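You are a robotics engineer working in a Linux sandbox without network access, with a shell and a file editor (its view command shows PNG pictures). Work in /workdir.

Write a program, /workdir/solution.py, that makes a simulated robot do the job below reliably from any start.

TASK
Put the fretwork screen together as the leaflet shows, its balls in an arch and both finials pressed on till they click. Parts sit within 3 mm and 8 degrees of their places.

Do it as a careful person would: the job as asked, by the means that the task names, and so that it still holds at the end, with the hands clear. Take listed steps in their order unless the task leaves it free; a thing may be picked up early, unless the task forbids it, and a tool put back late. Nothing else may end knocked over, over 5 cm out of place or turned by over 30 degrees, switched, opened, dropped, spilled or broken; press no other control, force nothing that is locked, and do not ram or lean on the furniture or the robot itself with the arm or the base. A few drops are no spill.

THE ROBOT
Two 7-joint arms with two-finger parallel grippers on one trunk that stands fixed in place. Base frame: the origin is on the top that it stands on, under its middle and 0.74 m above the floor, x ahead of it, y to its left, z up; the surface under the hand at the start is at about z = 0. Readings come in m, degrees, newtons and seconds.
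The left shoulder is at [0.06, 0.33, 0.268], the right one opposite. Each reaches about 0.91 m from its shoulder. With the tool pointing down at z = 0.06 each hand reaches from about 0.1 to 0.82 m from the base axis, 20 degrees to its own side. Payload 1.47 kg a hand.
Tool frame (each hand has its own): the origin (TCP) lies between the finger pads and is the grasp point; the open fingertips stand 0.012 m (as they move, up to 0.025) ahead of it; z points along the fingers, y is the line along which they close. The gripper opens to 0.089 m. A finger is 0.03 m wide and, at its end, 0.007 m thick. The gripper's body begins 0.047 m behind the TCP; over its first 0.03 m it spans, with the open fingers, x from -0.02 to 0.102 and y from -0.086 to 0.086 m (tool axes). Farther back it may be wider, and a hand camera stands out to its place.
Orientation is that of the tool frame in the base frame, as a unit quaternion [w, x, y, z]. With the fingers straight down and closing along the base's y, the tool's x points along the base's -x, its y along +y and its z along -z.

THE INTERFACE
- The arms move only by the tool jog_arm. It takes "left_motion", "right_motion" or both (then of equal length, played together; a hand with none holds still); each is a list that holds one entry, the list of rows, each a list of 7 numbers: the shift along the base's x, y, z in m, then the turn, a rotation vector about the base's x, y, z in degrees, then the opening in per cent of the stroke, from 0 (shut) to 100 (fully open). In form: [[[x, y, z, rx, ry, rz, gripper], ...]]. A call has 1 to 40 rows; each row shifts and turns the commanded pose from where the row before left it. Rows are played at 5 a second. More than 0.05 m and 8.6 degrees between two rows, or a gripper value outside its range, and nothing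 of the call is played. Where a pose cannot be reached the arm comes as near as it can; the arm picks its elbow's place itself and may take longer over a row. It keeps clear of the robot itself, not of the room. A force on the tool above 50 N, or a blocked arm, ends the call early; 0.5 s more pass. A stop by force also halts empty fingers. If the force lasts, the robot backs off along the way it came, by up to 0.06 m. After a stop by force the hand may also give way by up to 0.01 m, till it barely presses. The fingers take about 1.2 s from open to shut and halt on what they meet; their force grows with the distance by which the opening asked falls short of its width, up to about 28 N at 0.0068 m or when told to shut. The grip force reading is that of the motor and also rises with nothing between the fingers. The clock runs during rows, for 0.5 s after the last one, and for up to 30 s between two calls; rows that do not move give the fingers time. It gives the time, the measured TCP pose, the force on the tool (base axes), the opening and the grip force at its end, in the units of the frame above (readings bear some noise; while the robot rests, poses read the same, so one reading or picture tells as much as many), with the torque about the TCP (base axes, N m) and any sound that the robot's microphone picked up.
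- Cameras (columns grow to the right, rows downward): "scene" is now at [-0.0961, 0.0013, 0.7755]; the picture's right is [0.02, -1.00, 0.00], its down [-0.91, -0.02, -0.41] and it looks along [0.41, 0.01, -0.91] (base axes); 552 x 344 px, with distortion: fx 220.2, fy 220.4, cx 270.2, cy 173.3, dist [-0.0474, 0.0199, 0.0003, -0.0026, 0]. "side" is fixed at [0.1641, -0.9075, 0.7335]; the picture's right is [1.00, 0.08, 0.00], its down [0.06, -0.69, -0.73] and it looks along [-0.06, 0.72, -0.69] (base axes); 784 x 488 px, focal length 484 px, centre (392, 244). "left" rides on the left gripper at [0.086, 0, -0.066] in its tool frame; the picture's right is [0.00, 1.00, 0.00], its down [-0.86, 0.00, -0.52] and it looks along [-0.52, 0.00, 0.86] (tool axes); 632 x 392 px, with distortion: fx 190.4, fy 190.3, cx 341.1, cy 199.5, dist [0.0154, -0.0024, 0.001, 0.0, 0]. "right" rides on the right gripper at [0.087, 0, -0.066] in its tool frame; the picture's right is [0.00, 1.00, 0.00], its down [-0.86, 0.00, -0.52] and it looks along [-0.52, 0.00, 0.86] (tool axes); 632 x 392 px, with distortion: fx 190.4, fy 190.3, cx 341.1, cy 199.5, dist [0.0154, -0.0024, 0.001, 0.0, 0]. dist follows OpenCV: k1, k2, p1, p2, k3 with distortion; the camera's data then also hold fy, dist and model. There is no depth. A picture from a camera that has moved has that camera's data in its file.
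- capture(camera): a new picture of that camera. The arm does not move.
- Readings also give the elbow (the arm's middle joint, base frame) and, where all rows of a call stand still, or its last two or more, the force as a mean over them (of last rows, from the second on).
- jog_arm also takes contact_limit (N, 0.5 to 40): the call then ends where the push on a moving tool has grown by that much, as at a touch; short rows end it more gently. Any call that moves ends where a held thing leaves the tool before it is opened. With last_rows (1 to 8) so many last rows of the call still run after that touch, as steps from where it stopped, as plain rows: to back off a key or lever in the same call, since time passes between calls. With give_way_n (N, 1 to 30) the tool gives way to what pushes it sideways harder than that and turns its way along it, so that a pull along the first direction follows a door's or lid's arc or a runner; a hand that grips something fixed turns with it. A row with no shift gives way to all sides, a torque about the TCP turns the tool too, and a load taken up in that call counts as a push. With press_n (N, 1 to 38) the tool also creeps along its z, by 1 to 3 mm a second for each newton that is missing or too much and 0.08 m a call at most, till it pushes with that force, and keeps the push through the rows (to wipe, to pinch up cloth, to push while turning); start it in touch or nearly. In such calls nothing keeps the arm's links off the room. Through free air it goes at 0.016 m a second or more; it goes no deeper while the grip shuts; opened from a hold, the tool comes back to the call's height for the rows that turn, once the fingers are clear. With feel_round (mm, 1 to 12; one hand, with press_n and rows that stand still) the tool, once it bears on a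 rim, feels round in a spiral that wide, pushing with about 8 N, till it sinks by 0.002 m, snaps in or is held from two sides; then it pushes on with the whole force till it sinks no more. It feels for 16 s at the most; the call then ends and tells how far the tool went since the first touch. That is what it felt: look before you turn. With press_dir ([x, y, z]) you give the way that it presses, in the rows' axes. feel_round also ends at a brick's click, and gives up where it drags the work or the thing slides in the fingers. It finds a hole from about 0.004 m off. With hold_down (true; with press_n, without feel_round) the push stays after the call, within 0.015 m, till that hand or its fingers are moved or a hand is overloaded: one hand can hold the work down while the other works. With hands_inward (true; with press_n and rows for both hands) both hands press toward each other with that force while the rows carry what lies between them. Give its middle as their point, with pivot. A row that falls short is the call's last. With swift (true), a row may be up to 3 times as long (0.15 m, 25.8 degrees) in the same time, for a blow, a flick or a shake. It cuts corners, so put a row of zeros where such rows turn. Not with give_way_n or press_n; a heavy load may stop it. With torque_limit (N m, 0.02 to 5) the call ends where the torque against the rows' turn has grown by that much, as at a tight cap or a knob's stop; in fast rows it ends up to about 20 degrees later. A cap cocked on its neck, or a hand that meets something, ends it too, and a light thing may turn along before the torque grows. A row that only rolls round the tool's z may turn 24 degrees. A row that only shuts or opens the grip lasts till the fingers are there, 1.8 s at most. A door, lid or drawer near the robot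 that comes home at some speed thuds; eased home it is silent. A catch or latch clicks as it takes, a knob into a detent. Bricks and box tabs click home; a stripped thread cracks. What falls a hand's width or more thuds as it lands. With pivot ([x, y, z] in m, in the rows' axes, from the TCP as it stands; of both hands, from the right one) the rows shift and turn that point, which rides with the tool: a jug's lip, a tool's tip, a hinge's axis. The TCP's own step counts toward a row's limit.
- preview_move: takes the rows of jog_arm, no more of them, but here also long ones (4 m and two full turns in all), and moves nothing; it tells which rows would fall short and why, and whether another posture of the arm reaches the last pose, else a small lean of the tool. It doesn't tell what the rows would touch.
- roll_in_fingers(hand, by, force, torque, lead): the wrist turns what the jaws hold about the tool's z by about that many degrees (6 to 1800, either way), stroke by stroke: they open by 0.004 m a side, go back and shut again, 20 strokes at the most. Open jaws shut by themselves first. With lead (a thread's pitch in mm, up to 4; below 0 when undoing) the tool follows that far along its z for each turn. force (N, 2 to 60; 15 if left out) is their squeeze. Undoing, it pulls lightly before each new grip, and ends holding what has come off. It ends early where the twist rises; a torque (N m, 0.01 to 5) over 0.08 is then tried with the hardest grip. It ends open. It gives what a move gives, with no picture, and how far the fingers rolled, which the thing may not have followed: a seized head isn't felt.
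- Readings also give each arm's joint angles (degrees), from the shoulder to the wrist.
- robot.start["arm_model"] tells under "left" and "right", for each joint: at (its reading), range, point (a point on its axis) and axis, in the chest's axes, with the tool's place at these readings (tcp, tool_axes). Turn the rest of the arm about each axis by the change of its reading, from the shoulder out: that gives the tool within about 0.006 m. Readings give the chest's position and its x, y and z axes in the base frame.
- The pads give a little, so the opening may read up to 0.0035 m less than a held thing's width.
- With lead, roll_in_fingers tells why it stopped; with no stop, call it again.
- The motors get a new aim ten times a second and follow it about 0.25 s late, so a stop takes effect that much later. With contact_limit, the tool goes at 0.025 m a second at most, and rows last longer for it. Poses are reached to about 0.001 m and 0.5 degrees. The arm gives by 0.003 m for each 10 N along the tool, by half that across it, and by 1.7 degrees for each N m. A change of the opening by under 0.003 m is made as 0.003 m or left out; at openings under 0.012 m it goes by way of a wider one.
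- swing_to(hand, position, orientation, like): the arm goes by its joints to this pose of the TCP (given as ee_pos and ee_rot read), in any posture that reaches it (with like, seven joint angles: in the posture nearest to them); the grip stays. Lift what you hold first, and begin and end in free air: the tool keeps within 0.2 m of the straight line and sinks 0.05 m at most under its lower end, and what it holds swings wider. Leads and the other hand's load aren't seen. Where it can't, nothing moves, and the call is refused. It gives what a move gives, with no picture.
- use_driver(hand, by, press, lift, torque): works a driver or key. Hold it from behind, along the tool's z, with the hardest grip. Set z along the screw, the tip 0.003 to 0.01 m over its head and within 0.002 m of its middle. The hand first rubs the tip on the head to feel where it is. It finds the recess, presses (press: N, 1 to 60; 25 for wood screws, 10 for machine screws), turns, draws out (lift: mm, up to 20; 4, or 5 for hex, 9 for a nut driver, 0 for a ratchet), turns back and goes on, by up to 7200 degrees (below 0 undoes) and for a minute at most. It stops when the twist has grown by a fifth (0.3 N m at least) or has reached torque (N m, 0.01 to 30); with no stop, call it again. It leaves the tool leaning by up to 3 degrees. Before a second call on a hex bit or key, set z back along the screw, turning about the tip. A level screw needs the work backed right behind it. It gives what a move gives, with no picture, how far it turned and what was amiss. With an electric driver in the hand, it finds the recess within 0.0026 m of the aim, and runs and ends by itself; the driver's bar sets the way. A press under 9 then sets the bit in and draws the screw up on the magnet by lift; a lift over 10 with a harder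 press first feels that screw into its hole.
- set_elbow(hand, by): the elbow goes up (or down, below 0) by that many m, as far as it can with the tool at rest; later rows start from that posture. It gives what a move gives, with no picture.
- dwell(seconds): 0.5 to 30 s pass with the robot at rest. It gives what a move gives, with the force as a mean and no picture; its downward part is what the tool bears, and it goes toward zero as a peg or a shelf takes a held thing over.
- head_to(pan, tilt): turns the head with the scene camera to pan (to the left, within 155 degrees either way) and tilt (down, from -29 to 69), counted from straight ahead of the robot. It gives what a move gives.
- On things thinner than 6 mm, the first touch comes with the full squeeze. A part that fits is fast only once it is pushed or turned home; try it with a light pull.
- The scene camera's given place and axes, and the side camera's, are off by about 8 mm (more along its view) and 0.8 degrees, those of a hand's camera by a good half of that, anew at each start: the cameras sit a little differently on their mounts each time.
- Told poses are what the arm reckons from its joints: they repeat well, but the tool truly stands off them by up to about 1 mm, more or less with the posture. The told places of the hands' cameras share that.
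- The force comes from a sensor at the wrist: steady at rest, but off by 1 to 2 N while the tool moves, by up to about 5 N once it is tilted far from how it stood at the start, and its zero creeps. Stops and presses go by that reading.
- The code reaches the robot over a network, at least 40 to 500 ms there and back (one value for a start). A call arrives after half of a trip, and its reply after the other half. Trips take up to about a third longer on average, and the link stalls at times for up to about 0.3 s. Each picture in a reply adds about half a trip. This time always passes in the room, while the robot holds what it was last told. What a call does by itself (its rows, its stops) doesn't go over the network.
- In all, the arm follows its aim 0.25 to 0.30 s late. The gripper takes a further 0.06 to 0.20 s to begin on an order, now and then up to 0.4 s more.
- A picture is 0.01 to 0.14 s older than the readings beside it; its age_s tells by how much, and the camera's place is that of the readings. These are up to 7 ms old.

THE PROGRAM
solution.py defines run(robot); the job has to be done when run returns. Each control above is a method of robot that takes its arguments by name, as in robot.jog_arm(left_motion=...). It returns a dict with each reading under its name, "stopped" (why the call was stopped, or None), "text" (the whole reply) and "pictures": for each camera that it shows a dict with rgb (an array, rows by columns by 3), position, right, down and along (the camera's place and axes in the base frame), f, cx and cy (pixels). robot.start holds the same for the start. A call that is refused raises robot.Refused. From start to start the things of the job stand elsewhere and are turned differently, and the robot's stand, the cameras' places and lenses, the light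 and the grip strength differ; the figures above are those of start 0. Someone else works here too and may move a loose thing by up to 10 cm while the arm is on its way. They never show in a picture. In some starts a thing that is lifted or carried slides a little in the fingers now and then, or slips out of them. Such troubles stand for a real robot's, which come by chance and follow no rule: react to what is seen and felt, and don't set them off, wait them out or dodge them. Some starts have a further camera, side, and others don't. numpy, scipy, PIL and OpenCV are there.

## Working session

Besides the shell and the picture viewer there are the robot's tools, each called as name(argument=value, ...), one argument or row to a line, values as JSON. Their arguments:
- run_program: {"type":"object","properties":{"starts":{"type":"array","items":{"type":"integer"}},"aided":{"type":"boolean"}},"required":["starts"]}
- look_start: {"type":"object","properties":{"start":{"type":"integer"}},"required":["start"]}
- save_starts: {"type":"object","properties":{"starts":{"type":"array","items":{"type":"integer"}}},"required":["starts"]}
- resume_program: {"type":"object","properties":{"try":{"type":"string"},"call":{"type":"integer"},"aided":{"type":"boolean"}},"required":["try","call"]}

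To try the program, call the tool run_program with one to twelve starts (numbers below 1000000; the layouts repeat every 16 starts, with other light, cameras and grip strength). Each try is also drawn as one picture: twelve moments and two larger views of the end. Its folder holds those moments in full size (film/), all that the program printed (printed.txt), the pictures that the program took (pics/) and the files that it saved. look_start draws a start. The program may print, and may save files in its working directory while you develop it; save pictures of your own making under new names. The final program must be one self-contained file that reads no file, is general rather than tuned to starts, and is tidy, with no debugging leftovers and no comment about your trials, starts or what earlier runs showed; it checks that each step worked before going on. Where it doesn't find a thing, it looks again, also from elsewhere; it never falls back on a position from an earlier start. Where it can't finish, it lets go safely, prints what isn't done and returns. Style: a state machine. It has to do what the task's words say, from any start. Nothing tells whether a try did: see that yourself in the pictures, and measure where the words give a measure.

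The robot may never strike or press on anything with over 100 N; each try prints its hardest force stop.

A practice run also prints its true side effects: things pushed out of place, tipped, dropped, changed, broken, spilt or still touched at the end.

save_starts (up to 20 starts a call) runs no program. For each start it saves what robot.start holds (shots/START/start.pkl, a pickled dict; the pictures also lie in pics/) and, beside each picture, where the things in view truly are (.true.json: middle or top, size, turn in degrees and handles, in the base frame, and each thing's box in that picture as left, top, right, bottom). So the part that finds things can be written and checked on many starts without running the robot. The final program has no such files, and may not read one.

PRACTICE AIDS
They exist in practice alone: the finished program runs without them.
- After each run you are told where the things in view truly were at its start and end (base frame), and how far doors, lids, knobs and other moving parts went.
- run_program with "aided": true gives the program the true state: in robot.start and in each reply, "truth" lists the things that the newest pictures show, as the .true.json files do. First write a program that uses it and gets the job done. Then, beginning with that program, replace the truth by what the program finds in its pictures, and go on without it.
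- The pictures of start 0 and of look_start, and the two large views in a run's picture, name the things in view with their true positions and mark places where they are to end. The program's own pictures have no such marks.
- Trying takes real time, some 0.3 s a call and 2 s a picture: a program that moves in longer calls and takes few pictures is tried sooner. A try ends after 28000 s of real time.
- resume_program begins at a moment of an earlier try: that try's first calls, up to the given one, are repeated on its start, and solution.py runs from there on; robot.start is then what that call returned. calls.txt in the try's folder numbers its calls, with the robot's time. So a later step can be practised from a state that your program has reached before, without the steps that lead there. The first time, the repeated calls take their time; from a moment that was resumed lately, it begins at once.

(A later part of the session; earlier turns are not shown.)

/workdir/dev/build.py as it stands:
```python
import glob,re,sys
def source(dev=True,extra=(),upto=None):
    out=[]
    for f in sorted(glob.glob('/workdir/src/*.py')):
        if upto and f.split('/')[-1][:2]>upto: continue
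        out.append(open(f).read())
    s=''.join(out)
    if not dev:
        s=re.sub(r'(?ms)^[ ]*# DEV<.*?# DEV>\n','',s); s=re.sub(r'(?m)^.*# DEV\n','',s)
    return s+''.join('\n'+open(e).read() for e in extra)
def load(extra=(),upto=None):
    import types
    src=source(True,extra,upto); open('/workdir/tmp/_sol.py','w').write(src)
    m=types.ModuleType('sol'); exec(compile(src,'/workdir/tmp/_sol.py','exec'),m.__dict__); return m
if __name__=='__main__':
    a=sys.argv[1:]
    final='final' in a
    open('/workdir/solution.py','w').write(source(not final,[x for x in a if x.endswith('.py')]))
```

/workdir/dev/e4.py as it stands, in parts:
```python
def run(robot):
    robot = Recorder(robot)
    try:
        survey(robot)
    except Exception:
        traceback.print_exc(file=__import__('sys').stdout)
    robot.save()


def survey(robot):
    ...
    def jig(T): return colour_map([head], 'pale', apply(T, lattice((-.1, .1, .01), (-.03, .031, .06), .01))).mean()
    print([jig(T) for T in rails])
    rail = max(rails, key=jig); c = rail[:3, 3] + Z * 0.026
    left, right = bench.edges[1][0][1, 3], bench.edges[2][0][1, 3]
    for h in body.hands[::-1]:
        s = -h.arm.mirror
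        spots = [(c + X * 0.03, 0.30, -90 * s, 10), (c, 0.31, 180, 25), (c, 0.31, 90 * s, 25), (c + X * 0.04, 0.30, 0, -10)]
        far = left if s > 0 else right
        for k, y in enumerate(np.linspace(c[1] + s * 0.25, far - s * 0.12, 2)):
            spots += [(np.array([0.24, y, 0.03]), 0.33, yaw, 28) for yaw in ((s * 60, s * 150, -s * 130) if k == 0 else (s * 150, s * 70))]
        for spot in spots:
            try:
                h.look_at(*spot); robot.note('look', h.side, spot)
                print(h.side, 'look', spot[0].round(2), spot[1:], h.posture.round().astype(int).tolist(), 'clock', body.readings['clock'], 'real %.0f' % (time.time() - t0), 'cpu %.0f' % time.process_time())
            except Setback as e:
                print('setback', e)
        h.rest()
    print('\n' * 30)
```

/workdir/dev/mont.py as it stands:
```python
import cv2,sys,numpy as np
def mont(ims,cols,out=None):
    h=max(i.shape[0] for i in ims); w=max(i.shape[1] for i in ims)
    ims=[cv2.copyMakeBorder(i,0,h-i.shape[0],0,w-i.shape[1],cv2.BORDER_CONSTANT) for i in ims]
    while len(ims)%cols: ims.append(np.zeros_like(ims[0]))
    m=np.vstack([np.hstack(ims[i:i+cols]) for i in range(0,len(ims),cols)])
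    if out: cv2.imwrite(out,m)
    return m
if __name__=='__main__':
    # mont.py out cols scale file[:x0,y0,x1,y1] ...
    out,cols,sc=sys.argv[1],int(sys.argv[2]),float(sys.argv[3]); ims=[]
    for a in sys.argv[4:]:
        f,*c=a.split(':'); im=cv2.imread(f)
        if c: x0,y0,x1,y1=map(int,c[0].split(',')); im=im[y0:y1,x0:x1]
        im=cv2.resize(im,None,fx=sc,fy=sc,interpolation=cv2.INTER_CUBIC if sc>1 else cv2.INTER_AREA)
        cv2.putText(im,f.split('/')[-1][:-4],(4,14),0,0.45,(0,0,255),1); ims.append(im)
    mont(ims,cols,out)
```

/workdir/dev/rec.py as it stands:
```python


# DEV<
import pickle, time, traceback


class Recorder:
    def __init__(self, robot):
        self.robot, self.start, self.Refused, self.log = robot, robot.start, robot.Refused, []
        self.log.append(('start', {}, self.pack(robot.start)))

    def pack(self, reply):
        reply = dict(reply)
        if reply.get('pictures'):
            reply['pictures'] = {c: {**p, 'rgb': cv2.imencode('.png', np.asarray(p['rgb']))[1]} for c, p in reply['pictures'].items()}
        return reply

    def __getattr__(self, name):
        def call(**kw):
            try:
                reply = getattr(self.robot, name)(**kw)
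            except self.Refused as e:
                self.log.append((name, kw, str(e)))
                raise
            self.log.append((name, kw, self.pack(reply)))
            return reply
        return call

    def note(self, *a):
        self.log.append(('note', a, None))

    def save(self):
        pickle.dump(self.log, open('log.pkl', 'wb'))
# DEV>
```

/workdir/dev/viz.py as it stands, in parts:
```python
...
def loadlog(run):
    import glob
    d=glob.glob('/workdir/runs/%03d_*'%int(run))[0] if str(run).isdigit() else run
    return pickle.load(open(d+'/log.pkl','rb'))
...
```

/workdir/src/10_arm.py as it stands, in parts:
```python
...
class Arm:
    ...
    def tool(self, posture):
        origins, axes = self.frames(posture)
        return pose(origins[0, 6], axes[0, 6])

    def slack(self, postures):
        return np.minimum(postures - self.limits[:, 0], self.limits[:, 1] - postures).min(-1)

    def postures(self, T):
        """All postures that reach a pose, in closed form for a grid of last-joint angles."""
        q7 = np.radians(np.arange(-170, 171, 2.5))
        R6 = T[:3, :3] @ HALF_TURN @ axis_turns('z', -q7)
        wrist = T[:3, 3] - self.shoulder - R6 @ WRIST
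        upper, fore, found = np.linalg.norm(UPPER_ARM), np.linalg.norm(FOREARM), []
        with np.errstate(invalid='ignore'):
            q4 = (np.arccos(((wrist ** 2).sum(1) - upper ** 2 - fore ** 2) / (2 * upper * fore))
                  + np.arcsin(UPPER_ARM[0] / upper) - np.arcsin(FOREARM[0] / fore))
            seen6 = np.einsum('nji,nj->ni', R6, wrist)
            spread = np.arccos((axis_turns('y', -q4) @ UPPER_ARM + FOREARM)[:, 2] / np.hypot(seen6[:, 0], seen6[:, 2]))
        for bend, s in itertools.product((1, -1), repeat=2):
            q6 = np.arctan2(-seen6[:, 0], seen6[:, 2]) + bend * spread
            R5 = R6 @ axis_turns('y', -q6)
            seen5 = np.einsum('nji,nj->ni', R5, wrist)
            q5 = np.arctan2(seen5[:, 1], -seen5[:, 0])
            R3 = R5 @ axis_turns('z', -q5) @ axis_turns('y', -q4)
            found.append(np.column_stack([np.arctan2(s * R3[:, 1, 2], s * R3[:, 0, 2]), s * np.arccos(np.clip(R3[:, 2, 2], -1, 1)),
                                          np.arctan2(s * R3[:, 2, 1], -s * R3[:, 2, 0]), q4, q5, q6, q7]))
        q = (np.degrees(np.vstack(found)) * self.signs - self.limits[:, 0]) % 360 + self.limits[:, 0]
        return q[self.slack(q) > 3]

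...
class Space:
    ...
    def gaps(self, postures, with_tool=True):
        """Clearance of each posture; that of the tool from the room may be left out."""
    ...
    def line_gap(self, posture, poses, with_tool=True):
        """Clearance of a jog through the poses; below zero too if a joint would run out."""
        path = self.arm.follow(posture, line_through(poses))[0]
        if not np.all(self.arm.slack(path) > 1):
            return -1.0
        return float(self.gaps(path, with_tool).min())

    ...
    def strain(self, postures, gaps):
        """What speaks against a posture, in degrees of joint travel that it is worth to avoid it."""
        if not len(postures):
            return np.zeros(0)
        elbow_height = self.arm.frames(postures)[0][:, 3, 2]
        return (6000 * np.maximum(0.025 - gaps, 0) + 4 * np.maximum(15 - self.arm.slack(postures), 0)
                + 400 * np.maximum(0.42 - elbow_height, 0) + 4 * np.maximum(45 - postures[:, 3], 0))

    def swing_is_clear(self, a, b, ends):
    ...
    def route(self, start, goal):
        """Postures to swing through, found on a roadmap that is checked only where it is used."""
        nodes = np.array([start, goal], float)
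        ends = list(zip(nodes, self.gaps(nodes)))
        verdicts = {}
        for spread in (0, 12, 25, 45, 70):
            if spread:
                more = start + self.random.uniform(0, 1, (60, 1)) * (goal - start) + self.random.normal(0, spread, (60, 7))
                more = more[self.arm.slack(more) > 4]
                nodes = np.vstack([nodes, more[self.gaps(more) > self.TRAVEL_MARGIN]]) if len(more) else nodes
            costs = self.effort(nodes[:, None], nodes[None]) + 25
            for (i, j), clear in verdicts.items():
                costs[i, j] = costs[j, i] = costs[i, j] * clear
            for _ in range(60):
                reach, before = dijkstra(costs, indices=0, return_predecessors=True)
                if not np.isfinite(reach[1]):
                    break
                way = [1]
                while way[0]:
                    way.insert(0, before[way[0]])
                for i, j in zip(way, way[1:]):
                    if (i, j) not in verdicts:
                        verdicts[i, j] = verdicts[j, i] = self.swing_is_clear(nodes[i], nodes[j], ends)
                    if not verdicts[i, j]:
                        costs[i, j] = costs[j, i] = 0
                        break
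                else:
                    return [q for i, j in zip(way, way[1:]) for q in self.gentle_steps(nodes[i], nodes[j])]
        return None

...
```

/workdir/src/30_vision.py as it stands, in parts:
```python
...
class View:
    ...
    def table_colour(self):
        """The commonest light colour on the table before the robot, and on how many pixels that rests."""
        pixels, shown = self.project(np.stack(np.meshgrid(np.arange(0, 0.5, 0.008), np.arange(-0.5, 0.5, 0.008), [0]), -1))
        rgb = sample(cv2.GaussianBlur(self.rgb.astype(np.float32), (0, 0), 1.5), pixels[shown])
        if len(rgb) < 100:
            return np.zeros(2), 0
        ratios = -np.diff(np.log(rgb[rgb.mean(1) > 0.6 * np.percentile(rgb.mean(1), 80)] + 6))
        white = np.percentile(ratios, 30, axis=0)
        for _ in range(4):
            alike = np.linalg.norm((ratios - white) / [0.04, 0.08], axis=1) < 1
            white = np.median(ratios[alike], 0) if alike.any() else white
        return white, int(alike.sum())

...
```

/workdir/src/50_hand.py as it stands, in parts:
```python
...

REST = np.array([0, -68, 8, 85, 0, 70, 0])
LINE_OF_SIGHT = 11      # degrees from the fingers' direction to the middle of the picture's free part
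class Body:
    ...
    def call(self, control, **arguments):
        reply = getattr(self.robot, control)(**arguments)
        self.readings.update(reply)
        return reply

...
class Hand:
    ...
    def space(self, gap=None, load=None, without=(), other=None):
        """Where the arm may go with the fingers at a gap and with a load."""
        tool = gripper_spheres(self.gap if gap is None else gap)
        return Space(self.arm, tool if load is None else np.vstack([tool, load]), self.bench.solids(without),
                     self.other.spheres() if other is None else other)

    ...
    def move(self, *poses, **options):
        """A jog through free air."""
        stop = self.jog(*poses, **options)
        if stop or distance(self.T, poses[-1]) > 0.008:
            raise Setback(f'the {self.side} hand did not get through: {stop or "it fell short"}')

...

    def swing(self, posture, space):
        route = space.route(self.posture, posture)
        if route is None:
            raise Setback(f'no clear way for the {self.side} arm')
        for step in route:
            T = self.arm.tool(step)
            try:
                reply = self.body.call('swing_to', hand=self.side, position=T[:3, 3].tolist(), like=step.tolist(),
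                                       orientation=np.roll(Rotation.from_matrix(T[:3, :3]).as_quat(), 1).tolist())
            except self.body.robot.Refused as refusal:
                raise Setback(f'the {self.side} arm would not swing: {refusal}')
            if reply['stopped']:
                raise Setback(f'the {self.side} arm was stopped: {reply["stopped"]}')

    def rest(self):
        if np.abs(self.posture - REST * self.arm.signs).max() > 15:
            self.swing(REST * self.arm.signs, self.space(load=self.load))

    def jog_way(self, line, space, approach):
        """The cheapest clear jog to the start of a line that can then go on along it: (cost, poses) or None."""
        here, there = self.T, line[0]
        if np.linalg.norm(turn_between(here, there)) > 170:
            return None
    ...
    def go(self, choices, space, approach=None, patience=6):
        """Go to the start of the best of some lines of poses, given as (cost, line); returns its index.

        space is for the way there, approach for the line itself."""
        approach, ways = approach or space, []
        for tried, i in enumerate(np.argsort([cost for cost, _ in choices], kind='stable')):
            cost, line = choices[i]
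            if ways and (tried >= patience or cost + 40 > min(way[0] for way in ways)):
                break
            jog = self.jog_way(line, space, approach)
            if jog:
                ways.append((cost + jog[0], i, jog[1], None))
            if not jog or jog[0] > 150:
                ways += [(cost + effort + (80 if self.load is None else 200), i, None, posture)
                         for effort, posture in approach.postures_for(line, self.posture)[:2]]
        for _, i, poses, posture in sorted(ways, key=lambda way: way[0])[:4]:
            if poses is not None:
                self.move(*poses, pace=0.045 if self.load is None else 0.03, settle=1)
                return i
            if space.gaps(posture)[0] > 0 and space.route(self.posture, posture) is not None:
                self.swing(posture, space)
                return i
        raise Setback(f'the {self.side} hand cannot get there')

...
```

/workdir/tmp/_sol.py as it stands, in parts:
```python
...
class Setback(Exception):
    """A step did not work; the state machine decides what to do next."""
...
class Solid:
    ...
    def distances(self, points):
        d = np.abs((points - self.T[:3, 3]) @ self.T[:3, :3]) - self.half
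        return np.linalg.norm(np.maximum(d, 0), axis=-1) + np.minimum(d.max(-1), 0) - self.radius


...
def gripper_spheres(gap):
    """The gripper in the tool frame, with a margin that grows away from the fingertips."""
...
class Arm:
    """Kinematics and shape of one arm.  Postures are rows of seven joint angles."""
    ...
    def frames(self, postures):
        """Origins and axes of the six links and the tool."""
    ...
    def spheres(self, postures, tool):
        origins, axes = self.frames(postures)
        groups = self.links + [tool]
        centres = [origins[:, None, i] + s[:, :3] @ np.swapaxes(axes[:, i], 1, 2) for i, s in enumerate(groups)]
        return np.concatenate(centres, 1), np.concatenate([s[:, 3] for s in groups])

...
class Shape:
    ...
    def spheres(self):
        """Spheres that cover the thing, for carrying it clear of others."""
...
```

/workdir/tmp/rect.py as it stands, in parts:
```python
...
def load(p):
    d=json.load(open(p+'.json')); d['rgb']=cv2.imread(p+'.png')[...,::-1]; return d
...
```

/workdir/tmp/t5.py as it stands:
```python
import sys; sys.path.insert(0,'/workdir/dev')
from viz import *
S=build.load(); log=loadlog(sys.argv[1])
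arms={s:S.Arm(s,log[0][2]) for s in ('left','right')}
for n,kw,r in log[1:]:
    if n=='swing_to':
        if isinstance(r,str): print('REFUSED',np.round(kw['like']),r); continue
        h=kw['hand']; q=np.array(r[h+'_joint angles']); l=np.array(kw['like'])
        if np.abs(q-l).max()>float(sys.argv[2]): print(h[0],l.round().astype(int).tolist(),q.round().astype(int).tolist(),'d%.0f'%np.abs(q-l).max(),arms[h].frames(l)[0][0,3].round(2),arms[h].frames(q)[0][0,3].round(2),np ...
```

run_program(
  starts=[15],
  aided=true,
)

```text
start 15: the program ran to its end; ended at 286 s after 107 calls; force stops 0; side effects: none; picture: runs/007_start15/film.png
truly, at the start (base frame, m): low spindle middle [0.315, 0.475, 0.086], turned -83.0 degrees; maple ball middle [0.351, 0.158, 0.016], turned 178.0 degrees; middle spindle middle [0.299, 0.594, 0.086], turned -83.0 degrees; maple ball middle [0.341, -0.211, 0.016], turned 100.0 degrees; high spindle middle [0.323, 0.415, 0.086], turned -83.0 degrees; maple ball middle [0.091, -0.061, 0.016], turned -180.0 degrees; middle spindle middle [0.307, 0.534, 0.086], turned -83.0 degrees; maple ball middle [0.096, -0.232, 0.016], turned 86.0 degrees; low spindle middle [0.385, 0.514, 0.086], turned -83.0 degrees; maple ball middle [0.263, -0.354, 0.016], turned 165.0 degrees; end post middle [0.376, 0.588, 0.095], turned -83.0 degrees; end post middle [0.395, 0.44, 0.095], turned -83.0 degrees; top rail middle [0.279, 0.143, 0.009], turned -85.0 degrees; acorn finial middle [0.22, -0.281, 0.024], turned 76.0 degrees; acorn finial middle [0.093, -0.168, 0.012], turned 82.0 degrees; leaflet middle [0.506, -0.176, 0.133], turned -90.0 degrees
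truly, at the end (base frame, m): low spindle middle [0.315, 0.475, 0.086], turned -83.0 degrees; maple ball middle [0.351, 0.158, 0.016], turned 178.0 degrees; middle spindle middle [0.299, 0.594, 0.086], turned -83.0 degrees; maple ball middle [0.341, -0.211, 0.016], turned 100.0 degrees; high spindle middle [0.323, 0.415, 0.086], turned -83.0 degrees; maple ball middle [0.091, -0.061, 0.016], turned -180.0 degrees; middle spindle middle [0.307, 0.534, 0.086], turned -83.0 degrees; maple ball middle [0.096, -0.232, 0.016], turned 86.0 degrees; low spindle middle [0.385, 0.514, 0.086], turned -83.0 degrees; maple ball middle [0.263, -0.354, 0.016], turned 165.0 degrees; end post middle [0.376, 0.588, 0.095], turned -83.0 degrees; end post middle [0.395, 0.44, 0.095], turned -83.0 degrees; top rail middle [0.279, 0.143, 0.009], turned -85.0 degrees; acorn finial middle [0.22, -0.281, 0.024], turned 76.0 degrees; acorn finial middle [0.093, -0.168, 0.012], turned 82.0 degrees; drying block middle [0.348, 0.509, 0.013], turned -83.0 degrees
[0, -68, 8, 85, 0, 70, 0] 66.9 30.5
[0, -68, 8, 85, 0, 70, 60] 66.5 30.8
[0, -68, 8, 85, 30, 70, 0] 120.0 117.2
[0, -50, 8, 85, 0, 70, 0] 0.2 0.5
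[0, -68, 8, 110, 0, 90, 0] 100.0 0.5
[0, -50, 0, 60, 0, 60, 0] 1.7 1.7
[0, -68, 8, 85, 0, 70, 0] 67.1 30.4
[0, -68, 8, 85, 0, 70, 60] 66.6 30.5
[0, -68, 8, 85, 30, 70, 0] 120.1 116.7
[0, -50, 8, 85, 0, 70, 0] 0.20000000000000284 0.20000000000000284
[0, -68, 8, 110, 0, 90, 0] 99.7 0.29999999999999716
[0, -50, 0, 60, 0, 60, 0] 0.7999999999999972 0.6000000000000014
```

```bash
cd /workdir; python3 tmp/t5.py 7 7 | tail -n +10; python3 tmp/t5.py 7 0 | tail -70 | awk '{for(i=1;i<=NF;i++) if($i ~ /^d[0-9]/) printf "%s ", $i}'; python3 - <<'E'
import sys; sys.path.insert(0,'dev')
from viz import *
S=build.load(); log=loadlog(7); arm=S.Arm('right',log[0][2])
def sv(q):
    o,a=arm.frames(q); p=np.stack([a[:, i, :, 1 if i % 2 else 2] for i in range(7)], 1); J=np.concatenate([np.cross(p,o[:,6:]-o),0.3*p],2)[0]
    u,s,v=np.linalg.svd(J); return s[-1].round(3),u[:,-1].round(2)
for g in ([0,-68,8,85,0,70,0],[0,-68,8,85,30,70,0],[0,-50,8,85,0,70,0],[0,-68,8,110,0,90,0],[0,-50,0,60,0,60,0],[-5, -62, -16, 86, 23, 58, 5],[24, -61, -13, 114, -49, 110, 103]): print(g,sv(np.array(g,float)))
E
```

```text
r [0, -68, 8, 85, 0, 70, 60] [57, -48, 32, 80, -67, 98, 94] d67 [-0.19 -0.32  0.43] [-0.07 -0.47  0.5 ] [ 0.07 -0.25  0.86]
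r [0, -68, 8, 85, 0, 70, 60] [24, -62, 19, 84, -30, 76, 78] d30 [-0.19 -0.32  0.43] [-0.16 -0.41  0.45] [ 0.07 -0.25  0.86]
r [0, -68, 8, 85, 30, 70, 0] [113, -30, 28, 81, -90, 110, 54] d120 [-0.19 -0.32  0.43] [ 0.08 -0.44  0.55] [ 0.04 -0.15  0.86]
r [0, -68, 8, 85, 30, 70, 0] [108, -31, 30, 81, -87, 108, 54] d117 [-0.19 -0.32  0.43] [ 0.07 -0.45  0.54] [ 0.04 -0.15  0.86]
r [0, -68, 8, 110, 0, 90, 0] [100, -53, 8, 102, -57, 131, 59] d100 [-0.19 -0.32  0.43] [ 0.09 -0.53  0.49] [ 0.21 -0.28  0.62]
r [3, -81, -47, 124, -11, 71, 138] [-45, -39, -39, 121, 40, 85, 94] d51 [-0.22 -0.38  0.35] [-0.07 -0.24  0.52] [ 0.2  -0.64  0.49]
r [63, 78, -165, 111, 13, 145, -90] [125, 61, -164, 115, 13, 130, -27] d63 [ 0.2  -0.09  0.38] [-0.06 -0.13  0.45] [ 0.18 -0.3   0.45]
r [98, -55, -54, 69, -70, 150, -20] [91, -47, -62, 70, -61, 142, -24] d9 [ 0.13 -0.54  0.46] [ 0.11 -0.53  0.48] [ 0.37 -0.6   0.46]
r [70, -75, -27, 110, -46, 143, -38] [45, -63, -31, 114, -40, 126, -57] d24 [-0.01 -0.59  0.39] [-0.09 -0.52  0.44] [ 0.23 -0.53  0.42]
r [61, 86, -157, 80, 62, 141, 37] [97, 56, -122, 86, 27, 110, 67] d36 [ 0.22 -0.09  0.34] [ 0.08 -0.1   0.46] [ 0.44 -0.21  0.45]
r [132, 22, -150, 114, -143, -65, 125] [123, 25, -144, 115, -138, -67, 120] d9 [ 0.03 -0.26  0.56] [ 0.04 -0.24  0.55] [ 0.42 -0.27  0.38]
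r [106, 54, -157, 115, -91, 12, 146] [130, 47, -162, 116, -102, 30, 142] d24 [ 0.02 -0.13  0.48] [-0.04 -0.18  0.51] [ 0.38 -0.5   0.79]
r [51, -50, -45, 99, -19, 96, 140] [37, -41, -44, 100, -7, 93, 129] d14 [-0.04 -0.51  0.48] [-0.05 -0.46  0.52] [ 0.39 -0.48  0.49]
r [133, 65, -151, 135, -31, 91, -107] [145, 59, -154, 133, -37, 97, -100] d12 [-0.09 -0.13  0.43] [-0.11 -0.18  0.46] [ 0.21 -0.47  0.49]
r [100, -82, -29, 102, -62, 144, -97] [58, -53, -44, 108, -39, 109, -125] d42 [ 0.13 -0.61  0.35] [-0.02 -0.53  0.48] [ 0.37 -0.5   0.41]
r [67, -86, -21, 108, 3, 130, -40] [25, -64, -32, 107, 9, 135, -86] d46 [-0.04 -0.6   0.34] [-0.15 -0.46  0.44] [ 0.11 -0.4   0.49]
d2 d1 d1 d1 d2 d3 d1 d51 d5 d3 d2 d1 d3 d1 d1 d4 d7 d2 d2 d3 d7 d6 d6 d63 d3 d4 d5 d1 d1 d5 d5 d4 d9 d24 d5 d3 d0 d0 d5 d0 d1 d0 d3 d4 d4 d36 d2 d5 d9 d24 d6 d6 d1 d0 d1 d2 d0 d1 d0 d14 d3 d4 d12 d1 d42 d46 d1 d1 d4 d3 [0, -68, 8, 85, 0, 70, 0] (np.float64(0.092), array([ 0.54,  0.07,  0.24, -0.  , -0.69, -0.  ,  0.42]))
[0, -68, 8, 85, 30, 70, 0] (np.float64(0.095), array([ 0.54,  0.06,  0.26,  0.05, -0.67, -0.24,  0.36]))
[0, -50, 8, 85, 0, 70, 0] (np.float64(0.092), array([ 0.63,  0.07,  0.02,  0.  , -0.66, -0.  ,  0.4 ]))
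[0, -68, 8, 110, 0, 90, 0] (np.float64(0.129), array([ 0.69,  0.09,  0.05,  0.  , -0.5 , -0.  ,  0.51]))
[0, -50, 0, 60, 0, 60, 0] (np.float64(0.061), array([ 0.49, -0.  ,  0.24,  0.  , -0.77, -0.  ,  0.34]))
[-5, -62, -16, 86, 23, 58, 5] (np.float64(0.094), array([ 0.51, -0.14,  0.17,  0.05, -0.71, -0.18,  0.39]))
[24, -61, -13, 114, -49, 110, 103] (np.float64(0.146), array([ 0.73, -0.13, -0.03, -0.07, -0.34,  0.46,  0.35]))
```

```bash
cd /workdir; python3 - <<'E'
import sys; sys.path.insert(0,'dev')
from viz import *
S=build.load(); rows=[]
for run in (6,7):
    log=loadlog(run); arms={s:S.Arm(s,log[0][2]) for s in ('left','right')}; last=dict(log[0][2])
    for n,kw,r in log[1:]:
        if n=='swing_to' and not isinstance(r,str):
            h=kw['hand']; q=np.array(r[h+'_joint angles']); l=np.array(kw['like']); a=np.array(last[h+'_joint angles'])
            e=arms[h].frames(l)[0][0,3]; e2=arms[h].frames(q)[0][0,3]
            if abs(l[1]+68)>.01 and abs(l[1]+35)>.01: rows.append((e[2],np.abs(q-l).max(),l[1],(e2[2]-e[2])*1000,np.linalg.norm(e2-e)*1000))
        if isinstance(r,dict): last.update(r)
rows=np.array(sorted(rows))
print(' '.join('%.2f:%d(%+d)'%(r[0],r[1],r[3]) for r in rows))
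E
```

```text
0.34:46(+98) 0.34:36(+117) 0.35:51(+172) 0.35:41(+122) 0.38:63(+75) 0.39:24(+52) 0.39:3(+12) 0.40:2(-6) 0.40:4(+2) 0.41:4(+18) 0.42:1(+0) 0.42:2(-4) 0.43:2(+7) 0.43:4(+3) 0.43:3(+9) 0.43:11(+25) 0.45:0(+0) 0.45:2(-1) 0.45:43(+46) 0.45:0(+0) 0.45:5(+3) 0.45:6(-6) 0.46:0(+1) 0.46:9(+22) 0.46:4(+8) 0.46:0(+0) 0.47:2(-7) 0.47:2(-3) 0.47:5(-6) 0.47:0(+0) 0.47:2(-7) 0.48:5(-5) 0.48:2(+9) 0.48:24(+24) 0.48:14(+31) 0.49:1(+1) 0.49:4(+4) 0.50:0(+0) 0.50:0(+0) 0.50:0(+0) 0.50:0(+0) 0.50:0(+0) 0.50:0(+0) 0.50:1(+0) 0.50:1(+0) 0.51:0(+0) 0.51:2(+6) 0.51:6(+0) 0.51:5(+0) 0.51:1(-2) 0.52:1(+0) 0.52:1(+3) 0.52:2(+2) 0.52:4(-9) 0.52:4(+0) 0.52:0(+1) 0.52:0(+0) 0.53:4(-1) 0.53:3(-4) 0.53:3(+1) 0.53:0(+0) 0.53:4(+4) 0.53:3(-6) 0.53:2(+4) 0.53:1(-1) 0.54:3(-4) 0.54:2(+0) 0.54:4(+4) 0.54:0(+0) 0.54:0(+0) 0.54:2(-4) 0.54:0(+0) 0.55:0(+0) 0.55:6(-2) 0.55:0(+0) 0.55:0(-1) 0.55:0(+0) 0.55:0(+0) 0.55:0(+0) 0.55:0(+0) 0.55:0(+0) 0.55:1(+0) 0.55:4(+2) 0.56:9(-4) 0.56:3(-3) 0.56:1(+0) 0.56:2(-1) 0.56:6(+2) 0.56:1(+0) 0.56:0(+0) 0.56:4(-2) 0.56:0(+0) 0.56:1(+0) 0.56:1(+0) 0.56:2(+0) 0.56:6(-2) 0.56:2(+0) 0.56:0(+0) 0.56:2(+0) 0.56:2(+0) 0.56:0(+0)
```

```bash
cd /workdir; python3 - <<'E'
s=open('src/10_arm.py').read()
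s=s.replace("""        elbow_height = self.arm.frames(postures)[0][:, 3, 2]
        return (6000 * np.maximum(0.025 - gaps, 0) + 4 * np.maximum(15 - self.arm.slack(postures), 0)
                + 400 * np.maximum(0.42 - elbow_height, 0) + 4 * np.maximum(45 - postures[:, 3], 0))
""","""        return (6000 * np.maximum(0.025 - gaps, 0) + 4 * np.maximum(15 - self.arm.slack(postures), 0)
                + 1500 * self.arm.droop(postures) + 4 * np.maximum(45 - postures[:, 3], 0))
""")
s=s.replace("""    def postures(self, T):""","""    def droop(self, postures):
        \"\"\"How far the elbow is below the heights at which a swing ends in the posture asked for.\"\"\"
        return np.maximum(self.shoulder[2] + 0.22 - self.frames(postures)[0][:, 3, 2], 0)

    def postures(self, T):""")
s=s.replace("more = more[self.arm.slack(more) > 4]","more = more[(self.arm.slack(more) > 4) & (self.arm.droop(more) == 0)]")
s=s.replace("(60, 1)) * (goal - start) + self.random.normal(0, spread, (60, 7))","(80, 1)) * (goal - start) + self.random.normal(0, spread, (80, 7))")
open('src/10_arm.py','w').write(s)
s=open('src/50_hand.py').read()
s=s.replace("REST = np.array([0, -68, 8, 85, 0, 70, 0])","REST = np.array([0, -48, 8, 55, 0, 50, 0])")
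a=s.index("    def swing(self"); b=s.index("    def rest(self")
s=s[:a]+'''    def swing(self, posture, space):
        """Go to a posture by the joints; the way is planned anew if the arm strays from it."""
        for _ in range(3):
            route = space.route(self.posture, posture)
            if route is None:
                break
            for step in route:
                T = self.arm.tool(step)
                try:
                    reply = self.body.call('swing_to', hand=self.side, position=T[:3, 3].tolist(), like=step.tolist(),
                                           orientation=np.roll(Rotation.from_matrix(T[:3, :3]).as_quat(), 1).tolist())
                except self.body.robot.Refused as refusal:
                    raise Setback(f'the {self.side} arm would not swing: {refusal}')
                if reply['stopped']:
                    raise Setback(f'the {self.side} arm was stopped: {reply["stopped"]}')
                if step is route[-1]:
                    return
                if np.abs(self.posture - step).max() > 12:
                    break
        raise Setback(f'no clear way for the {self.side} arm')

'''+s[b:]
s=s.replace("""            if poses is not None:
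                self.move(*poses, pace=0.045 if self.load is None else 0.03, settle=1)
                return i
            if space.gaps(posture)[0] > 0 and space.route(self.posture, posture) is not None:
                self.swing(posture, space)
                return i
""","""            if poses is not None and not moved:
                self.move(*poses, pace=0.045 if self.load is None else 0.03, settle=1)
            elif posture is not None and space.gaps(posture)[0] > 0 and space.route(self.posture, posture) is not None:
                self.swing(posture, space)
            else:
                continue
            if approach.line_gap(self.posture, choices[i][1], False) > -0.003:
                return i
            moved = True
""").replace("approach, ways = approach or space, []","approach, ways, moved = approach or space, [], False")
open('src/50_hand.py','w').write(s)
E
python3 dev/build.py dev/rec.py dev/e4.py
```

```text
(no output)
```

run_program(
  starts=[5,7],
  aided=true,
)

```text
start 5: the program ran to its end; ended at 99 s after 69 calls; force stops 0; side effects: none; picture: runs/008_start5/film.png
truly, at the start (base frame, m): low spindle middle [0.249, 0.218, 0.086], turned -101.0 degrees; maple ball middle [0.201, -0.366, 0.02], turned 179.0 degrees; middle spindle middle [0.272, 0.336, 0.086], turned -101.0 degrees; maple ball middle [0.339, -0.418, 0.016], turned 123.0 degrees; high spindle middle [0.238, 0.159, 0.086], turned -101.0 degrees; maple ball middle [0.185, -0.658, 0.016], turned 168.0 degrees; middle spindle middle [0.26, 0.277, 0.086], turned -101.0 degrees; maple ball middle [0.342, -0.482, 0.016], turned 55.0 degrees; low spindle middle [0.328, 0.233, 0.086], turned -101.0 degrees; maple ball middle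 [0.105, -0.635, 0.016], turned -60.0 degrees; end post middle [0.342, 0.307, 0.095], turned -101.0 degrees; end post middle [0.314, 0.16, 0.095], turned -101.0 degrees; top rail middle [0.297, -0.111, 0.009], turned -91.0 degrees; acorn finial middle [0.271, -0.671, 0.012], turned -121.0 degrees; acorn finial middle [0.137, -0.551, 0.012], turned 11.0 degrees; peg board middle [0.23, -0.51, 0.011], turned -90.0 degrees
truly, at the end (base frame, m): low spindle middle [0.249, 0.218, 0.086], turned -101.0 degrees; maple ball middle [0.201, -0.366, 0.02], turned 179.0 degrees; middle spindle middle [0.272, 0.336, 0.086], turned -101.0 degrees; maple ball middle [0.339, -0.418, 0.016], turned 123.0 degrees; high spindle middle [0.238, 0.159, 0.086], turned -101.0 degrees; maple ball middle [0.185, -0.658, 0.016], turned 168.0 degrees; middle spindle middle [0.26, 0.277, 0.086], turned -101.0 degrees; maple ball middle [0.342, -0.482, 0.016], turned 55.0 degrees; low spindle middle [0.328, 0.233, 0.086], turned -101.0 degrees; maple ball middle [0.105, -0.635, 0.016], turned -60.0 degrees; end post middle [0.342, 0.307, 0.095], turned -101.0 degrees; end post middle [0.314, 0.16, 0.095], turned -101.0 degrees; top rail middle [0.297, -0.111, 0.009], turned -91.0 degrees; acorn finial middle [0.271, -0.671, 0.012], turned -121.0 degrees; acorn finial middle [0.137, -0.551, 0.012], turned 11.0 degrees
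edges [([0.62, 0.0], True, 0.025), ([0.25, 0.502], True, 0.025), ([0.25, -0.806], False, np.float64(-0.025))]
edges [([0.62, 0.0], True, 0.025), ([0.25, 0.498], True, np.float64(0.001)), ([0.25, -0.818], False, 0.025)]
[np.float32(-0.9847406), np.float32(0.82639027)]
right look [ 0.21 -0.15  0.03] (0.3, 90, 10) [28, -48, 21, 149, 15, 78, 129] clock 20.4 real 13 cpu 2
right look [ 0.18 -0.15  0.03] (0.31, 180, 25) [51, -42, -8, 145, 4, 86, 44] clock 24.6 real 16 cpu 2
right look [ 0.18 -0.15  0.03] (0.31, -90, 25) [77, -37, -9, 142, -10, 88, -18] clock 28.8 real 19 cpu 2
right look [ 0.22 -0.15  0.03] (0.3, 0, -10) [105, -40, -65, 129, -20, 86, -126] clock 33.0 real 21 cpu 2
right look [ 0.24 -0.4   0.03] (0.33, -60, 28) [48, -70, -15, 153, -30, 105, -62] clock 37.0 real 24 cpu 2
right look [ 0.24 -0.4   0.03] (0.33, -150, 28) [28, -41, -22, 138, -20, 97, -16] clock 40.6 real 27 cpu 2
right look [ 0.24 -0.4   0.03] (0.33, 130, 28) [4, -38, -28, 136, -8, 93, 34] clock 44.4 real 29 cpu 2
right look [ 0.24 -0.7   0.03] (0.33, -150, 28) [22, -24, -59, 118, -36, 85, -57] clock 48.4 real 32 cpu 2
right look [ 0.24 -0.7   0.03] (0.33, -70, 28) [15, -58, -47, 138, -55, 86, -104] clock 51.8 real 34 cpu 3
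left look [ 0.21 -0.15  0.03] (0.3, -90, 10) [92, 14, -20, 96, 5, 72, 161] clock 63.9 real 41 cpu 3
left look [ 0.18 -0.15  0.03] (0.31, 180, 25) [78, 10, -12, 98, 15, 78, 62] clock 68.1 real 44 cpu 3
left look [ 0.18 -0.15  0.03] (0.31, 90, 25) [80, 23, -2, 80, -2, 91, -12] clock 72.5 real 47 cpu 3
left look [ 0.22 -0.15  0.03] (0.3, 0, -10) [51, 27, 3, 81, 16, 84, -129] clock 76.6 real 49 cpu 3
left look [0.24 0.1  0.03] (0.33, 60, 28) [59, -22, 10, 129, -9, 84, -50] clock 80.2 real 52 cpu 3
left look [0.24 0.1  0.03] (0.33, 150, 28) [40, -12, 5, 119, 6, 90, 14] clock 84.4 real 54 cpu 3
left look [0.24 0.1  0.03] (0.33, -130, 28) [7, -38, 17, 140, 26, 84, 65] clock 87.5 real 57 cpu 4
left look [0.24 0.38 0.03] (0.33, 150, 28) [2, -38, 1, 139, -7, 93, -27] clock 91.4 real 60 cpu 4
left look [0.24 0.38 0.03] (0.33, 70, 28) [4, -61, 12, 152, -6, 91, -81] clock 94.6 real 62 cpu 4

start 7: the program ran to its end; ended at 103 s after 70 calls; force stops 0; side effects: none; picture: runs/008_start7/film.png
truly, at the start (base frame, m): low spindle middle [0.175, 0.511, 0.086], turned -113.0 degrees; maple ball middle [0.353, 0.185, 0.016], turned 118.0 degrees; middle spindle middle [0.222, 0.621, 0.086], turned -113.0 degrees; maple ball middle [0.356, -0.207, 0.016], turned 162.0 degrees; high spindle middle [0.151, 0.456, 0.086], turned -113.0 degrees; maple ball middle [0.326, -0.263, 0.016], turned 13.0 degrees; middle spindle middle [0.198, 0.566, 0.086], turned -113.0 degrees; maple ball middle [0.256, -0.382, 0.016], turned 141.0 degrees; low spindle middle [0.256, 0.509, 0.086], turned -113.0 degrees; maple ball middle [0.272, -0.302, 0.028], turned -9.0 degrees; end post middle [0.285, 0.578, 0.095], turned -113.0 degrees; end post middle [0.226,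 0.44, 0.095], turned -113.0 degrees; top rail middle [0.275, 0.147, 0.009], turned -83.0 degrees; acorn finial middle [0.117, 0.023, 0.012], turned -79.0 degrees; acorn finial middle [0.125, -0.112, 0.012], turned 76.0 degrees; leaflet middle [0.494, -0.1, 0.133], turned -87.0 degrees
truly, at the end (base frame, m): low spindle middle [0.175, 0.511, 0.086], turned -113.0 degrees; maple ball middle [0.353, 0.185, 0.016], turned 118.0 degrees; middle spindle middle [0.222, 0.621, 0.086], turned -113.0 degrees; maple ball middle [0.356, -0.207, 0.016], turned 162.0 degrees; high spindle middle [0.151, 0.456, 0.086], turned -113.0 degrees; maple ball middle [0.326, -0.263, 0.016], turned 13.0 degrees; middle spindle middle [0.198, 0.566, 0.086], turned -113.0 degrees; maple ball middle [0.256, -0.382, 0.016], turned 141.0 degrees; low spindle middle [0.256, 0.509, 0.086], turned -113.0 degrees; maple ball middle [0.272, -0.302, 0.028], turned -9.0 degrees; end post middle [0.285, 0.578, 0.095], turned -113.0 degrees; end post middle [0.226, 0.44, 0.095], turned -113.0 degrees; top rail middle [0.275, 0.147, 0.009], turned -83.0 degrees; acorn finial middle [0.117, 0.023, 0.012], turned -79.0 degrees; acorn finial middle [0.125, -0.112, 0.012], turned 76.0 degrees
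edges [([0.628, 0.0], True, 0.025), ([0.25, 0.798], True, np.float64(-0.034)), ([0.25, -0.49], True, 0.025)]
edges [([0.64, 0.0], True, 0.025), ([0.25, 0.806], True, 0.025), ([0.25, -0.494], False, 0.025)]
[np.float32(-0.20415273), np.float32(0.9826783)]
right look [0.23 0.15 0.03] (0.3, 90, 10) [80, 14, -9, 96, 2, 72, 161] clock 21.9 real 14 cpu 2
right look [0.2  0.15 0.03] (0.31, 180, 25) [66, 11, -1, 98, 13, 78, 61] clock 26.2 real 17 cpu 2
right look [0.2  0.15 0.03] (0.31, -90, 25) [69, 23, 9, 79, -6, 92, -11] clock 30.5 real 20 cpu 2
right look [0.24 0.15 0.03] (0.3, 0, -10) [41, 29, 15, 78, 10, 85, -127] clock 34.8 real 23 cpu 2
right look [ 0.24 -0.1   0.03] (0.33, -60, 28) [44, -25, 22, 130, -5, 83, -56] clock 38.5 real 25 cpu 2
right look [ 0.24 -0.1   0.03] (0.33, -150, 28) [24, -14, 19, 120, 8, 90, 11] clock 42.8 real 28 cpu 2
right look [ 0.24 -0.1   0.03] (0.33, 130, 28) [10, -38, 14, 140, 25, 83, 66] clock 46.9 real 31 cpu 2
right look [ 0.24 -0.37  0.03] (0.33, -150, 28) [18, -38, -11, 139, -12, 95, -19] clock 51.0 real 34 cpu 3
right look [ 0.24 -0.37  0.03] (0.33, -70, 28) [38, -60, -8, 151, -21, 98, -57] clock 54.6 real 36 cpu 3
left look [0.23 0.15 0.03] (0.3, -90, 10) [24, -44, 22, 147, 14, 77, 126] clock 65.2 real 42 cpu 3
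left look [0.2  0.15 0.03] (0.31, 180, 25) [45, -37, -6, 142, 6, 85, 40] clock 69.5 real 45 cpu 3
left look [0.2  0.15 0.03] (0.31, 90, 25) [70, -34, -6, 140, -9, 86, -24] clock 73.8 real 47 cpu 3
left look [0.24 0.15 0.03] (0.3, 0, -10) [97, -24, -63, 126, -8, 83, -139] clock 78.2 real 50 cpu 3
left look [0.24 0.4  0.03] (0.33, 60, 28) [43, -68, -12, 153, -26, 102, -65] clock 82.3 real 53 cpu 3
left look [0.24 0.4  0.03] (0.33, 150, 28) [22, -39, -18, 139, -17, 96, -20] clock 86.1 real 55 cpu 3
left look [0.24 0.4  0.03] (0.33, -130, 28) [-3, -36, -23, 136, -5, 93, 31] clock 90.2 real 57 cpu 3
left look [0.24 0.69 0.03] (0.33, 150, 28) [12, -21, -50, 120, -31, 82, -59] clock 94.3 real 60 cpu 3
left look [0.24 0.69 0.03] (0.33, 70, 28) [9, -55, -43, 140, -50, 82, -105] clock 97.8 real 62 cpu 4
```

```bash
cd /workdir; python3 dev/mont.py tmp/a.png 4 0.7 $(ls runs/008_start7/pics/*.png | tail -19); python3 - <<'E'
import sys; sys.path.insert(0,'dev')
from viz import *
S=build.load(); log=loadlog('runs/008_start7'); arm=S.Arm('right',log[0][2])
for q in ([0,-48,8,55,0,50,0],[-15,-48,0,55,0,50,0],[-20,-45,0,50,0,50,0],[-25,-45,10,50,0,50,0]):
    c,r=arm.spheres(np.array(q,float),S.gripper_spheres(.0887)); c=c[0]; print(q,(c-r[:,None]).min(0).round(3),(c+r[:,None]).max(0).round(3),arm.tool(np.array(q,float))[:3,3].round(2),min((s.distances(c)-r).min() for s in S.MAST).round(3),arm.droop(np.array(q,float)))
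E
```

```text
[0, -48, 8, 55, 0, 50, 0] [-0.244 -0.455 -0.033] [ 0.113 -0.173  1.107] [ 0.   -0.25  1.05] 0.125 [0.]
[-15, -48, 0, 55, 0, 50, 0] [-0.248 -0.413 -0.033] [ 0.134 -0.175  1.111] [ 0.01 -0.32  1.05] 0.106 [0.]
[-20, -45, 0, 50, 0, 50, 0] [-0.239 -0.4   -0.033] [ 0.141 -0.172  1.12 ] [ 0.   -0.31  1.06] 0.089 [0.]
[-25, -45, 10, 50, 0, 50, 0] [-0.224 -0.394 -0.033] [ 0.148 -0.121  1.115] [ 0.04 -0.22  1.06] 0.026 [0.]
```

View /workdir/tmp/a.png

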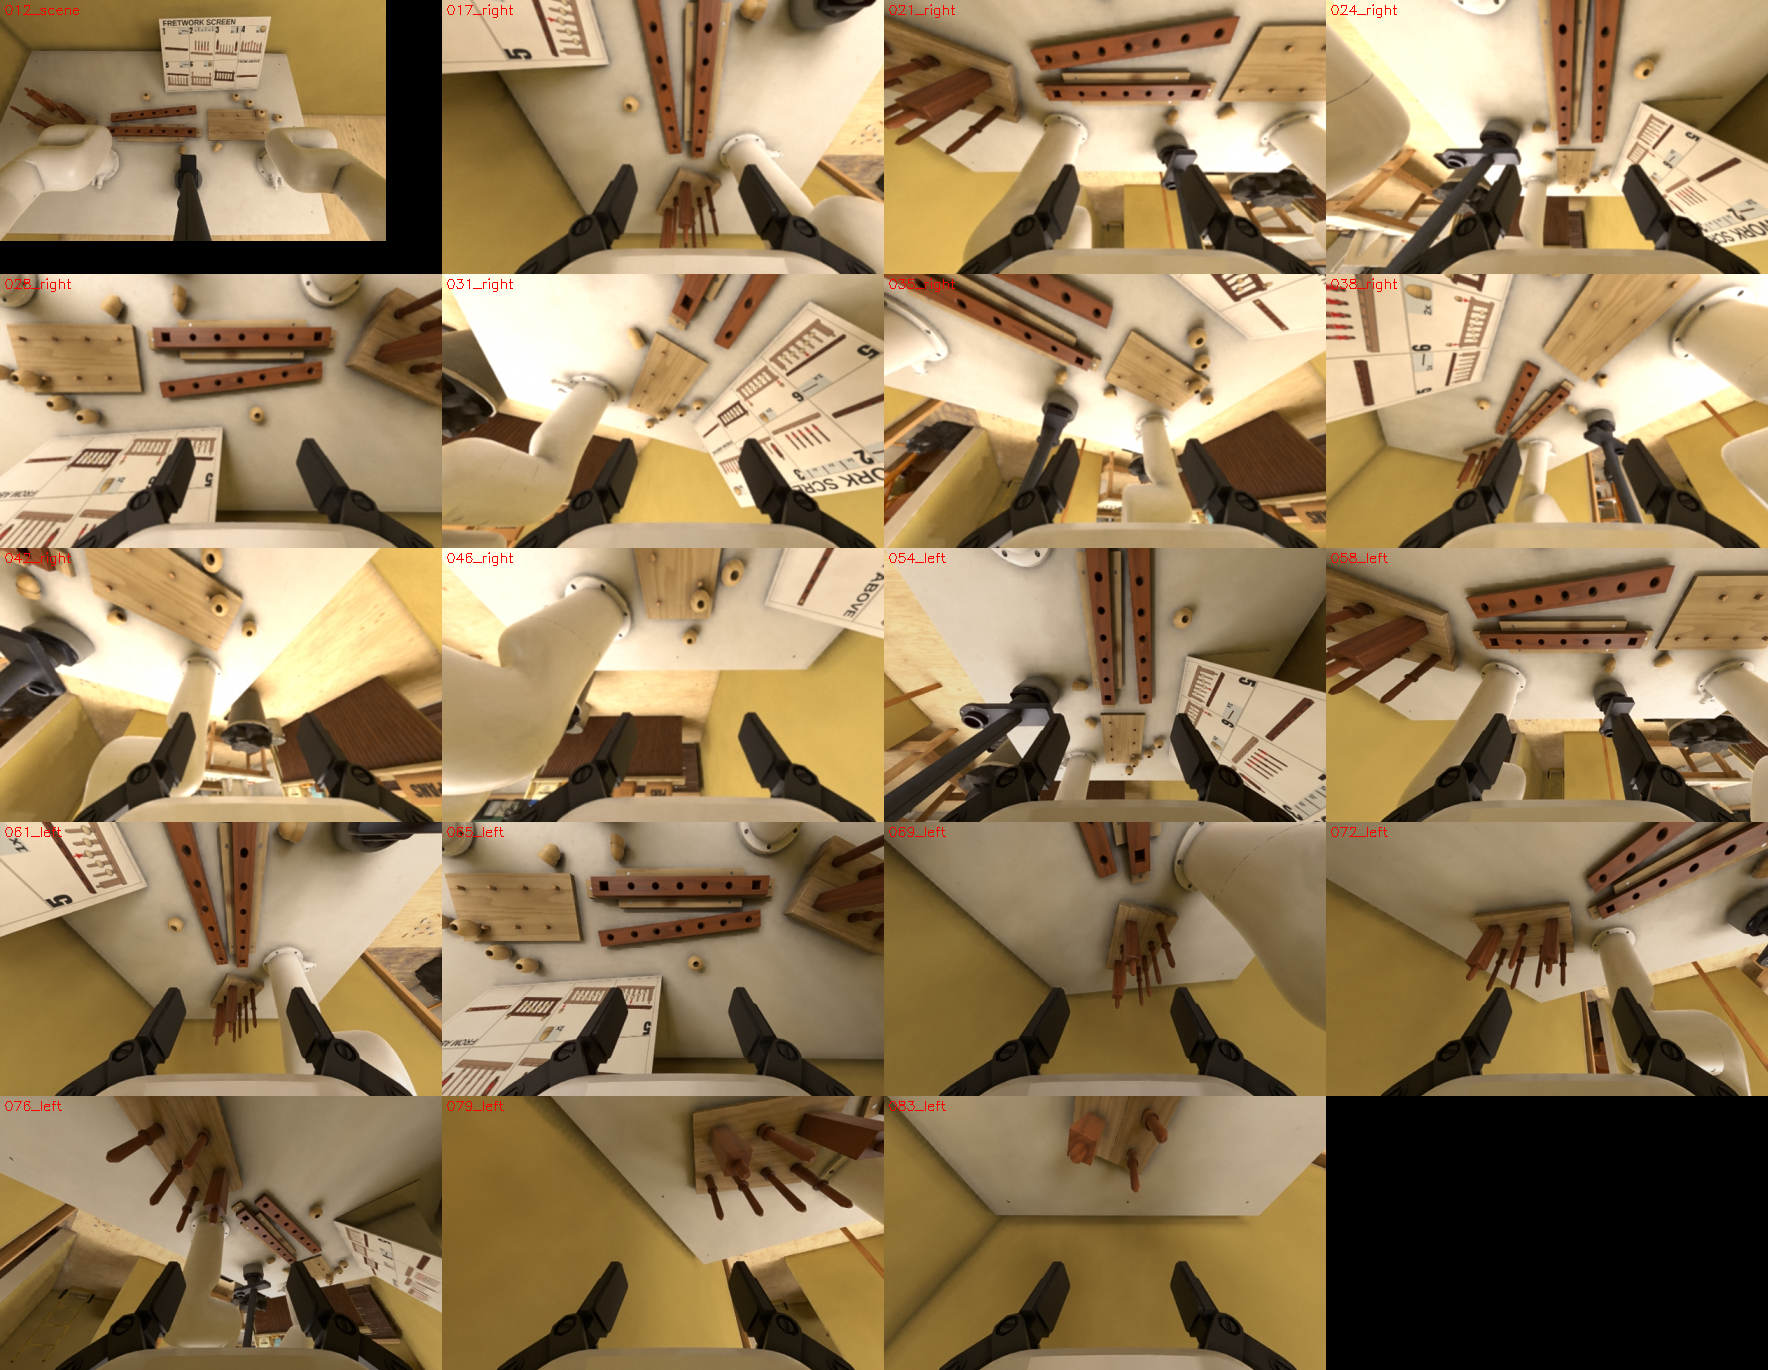

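```bash
cd /workdir; sed -i 's/REST = np.array(\[0, -48, 8, 55, 0, 50, 0\])/REST = np.array([-12, -47, 0, 55, 0, 50, 0])/' src/50_hand.py
python3 - <<'E'
s=open('src/30_vision.py').read()
s=s.replace("""        if len(rgb) < 100:
            return np.zeros(2), 0""","""        rgb = rgb[rgb.max(1, initial=0) < 235]
        if len(rgb) < 100:
            return np.zeros(2), 0""")
open('src/30_vision.py','w').write(s)
s=open('dev/rec.py').read()
s=s.replace("import pickle, time, traceback\n","import pickle, time, traceback, builtins\n_out = None\n\n\ndef print(*a, **k):\n    global _out\n    _out = _out or open('out.txt', 'w')\n    builtins.print(*a, file=_out, flush=True)\n")
open('dev/rec.py','w').write(s)
s=open('dev/e4.py').read()
s=s.replace("traceback.print_exc(file=__import__('sys').stdout)","builtins.print(traceback.format_exc())")
a=s.index("        for k, y in enumerate"); b=s.index("        for spot in spots")
s=s[:a]+"""        ys = np.linspace(c[1] + s * 0.2, far - s * 0.14, 3)
        spots += [(np.array([0.25, y, 0.02]), 0.34, yaw, 8) for y, yaw in zip(ys, (s * 130, s * 180, -s * 150))]
        if s < 0:
            spots += [(np.array([0.22, c[1] - 0.42, 0.02]), 0.34, -s * 70, 15)]
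        else:
            up = np.array([t['centre'] for t in robot.capture(camera='scene')['truth'] if 'spindle' in t['name'] or 'post' in t['name']]).mean(0)
            spots += [(up * [1, 1, 0] + Z * 0.085, 0.29, yaw, 35) for yaw in (-145, 175, 130, 60)]
"""+s[b:]
s=s.replace("    print('\\n' * 30)\n","").replace("print('setback', e)","builtins.print('setback', e)")
open('dev/e4.py','w').write(s)
E
python3 dev/build.py dev/rec.py dev/e4.py
```

```text
(no output)
```

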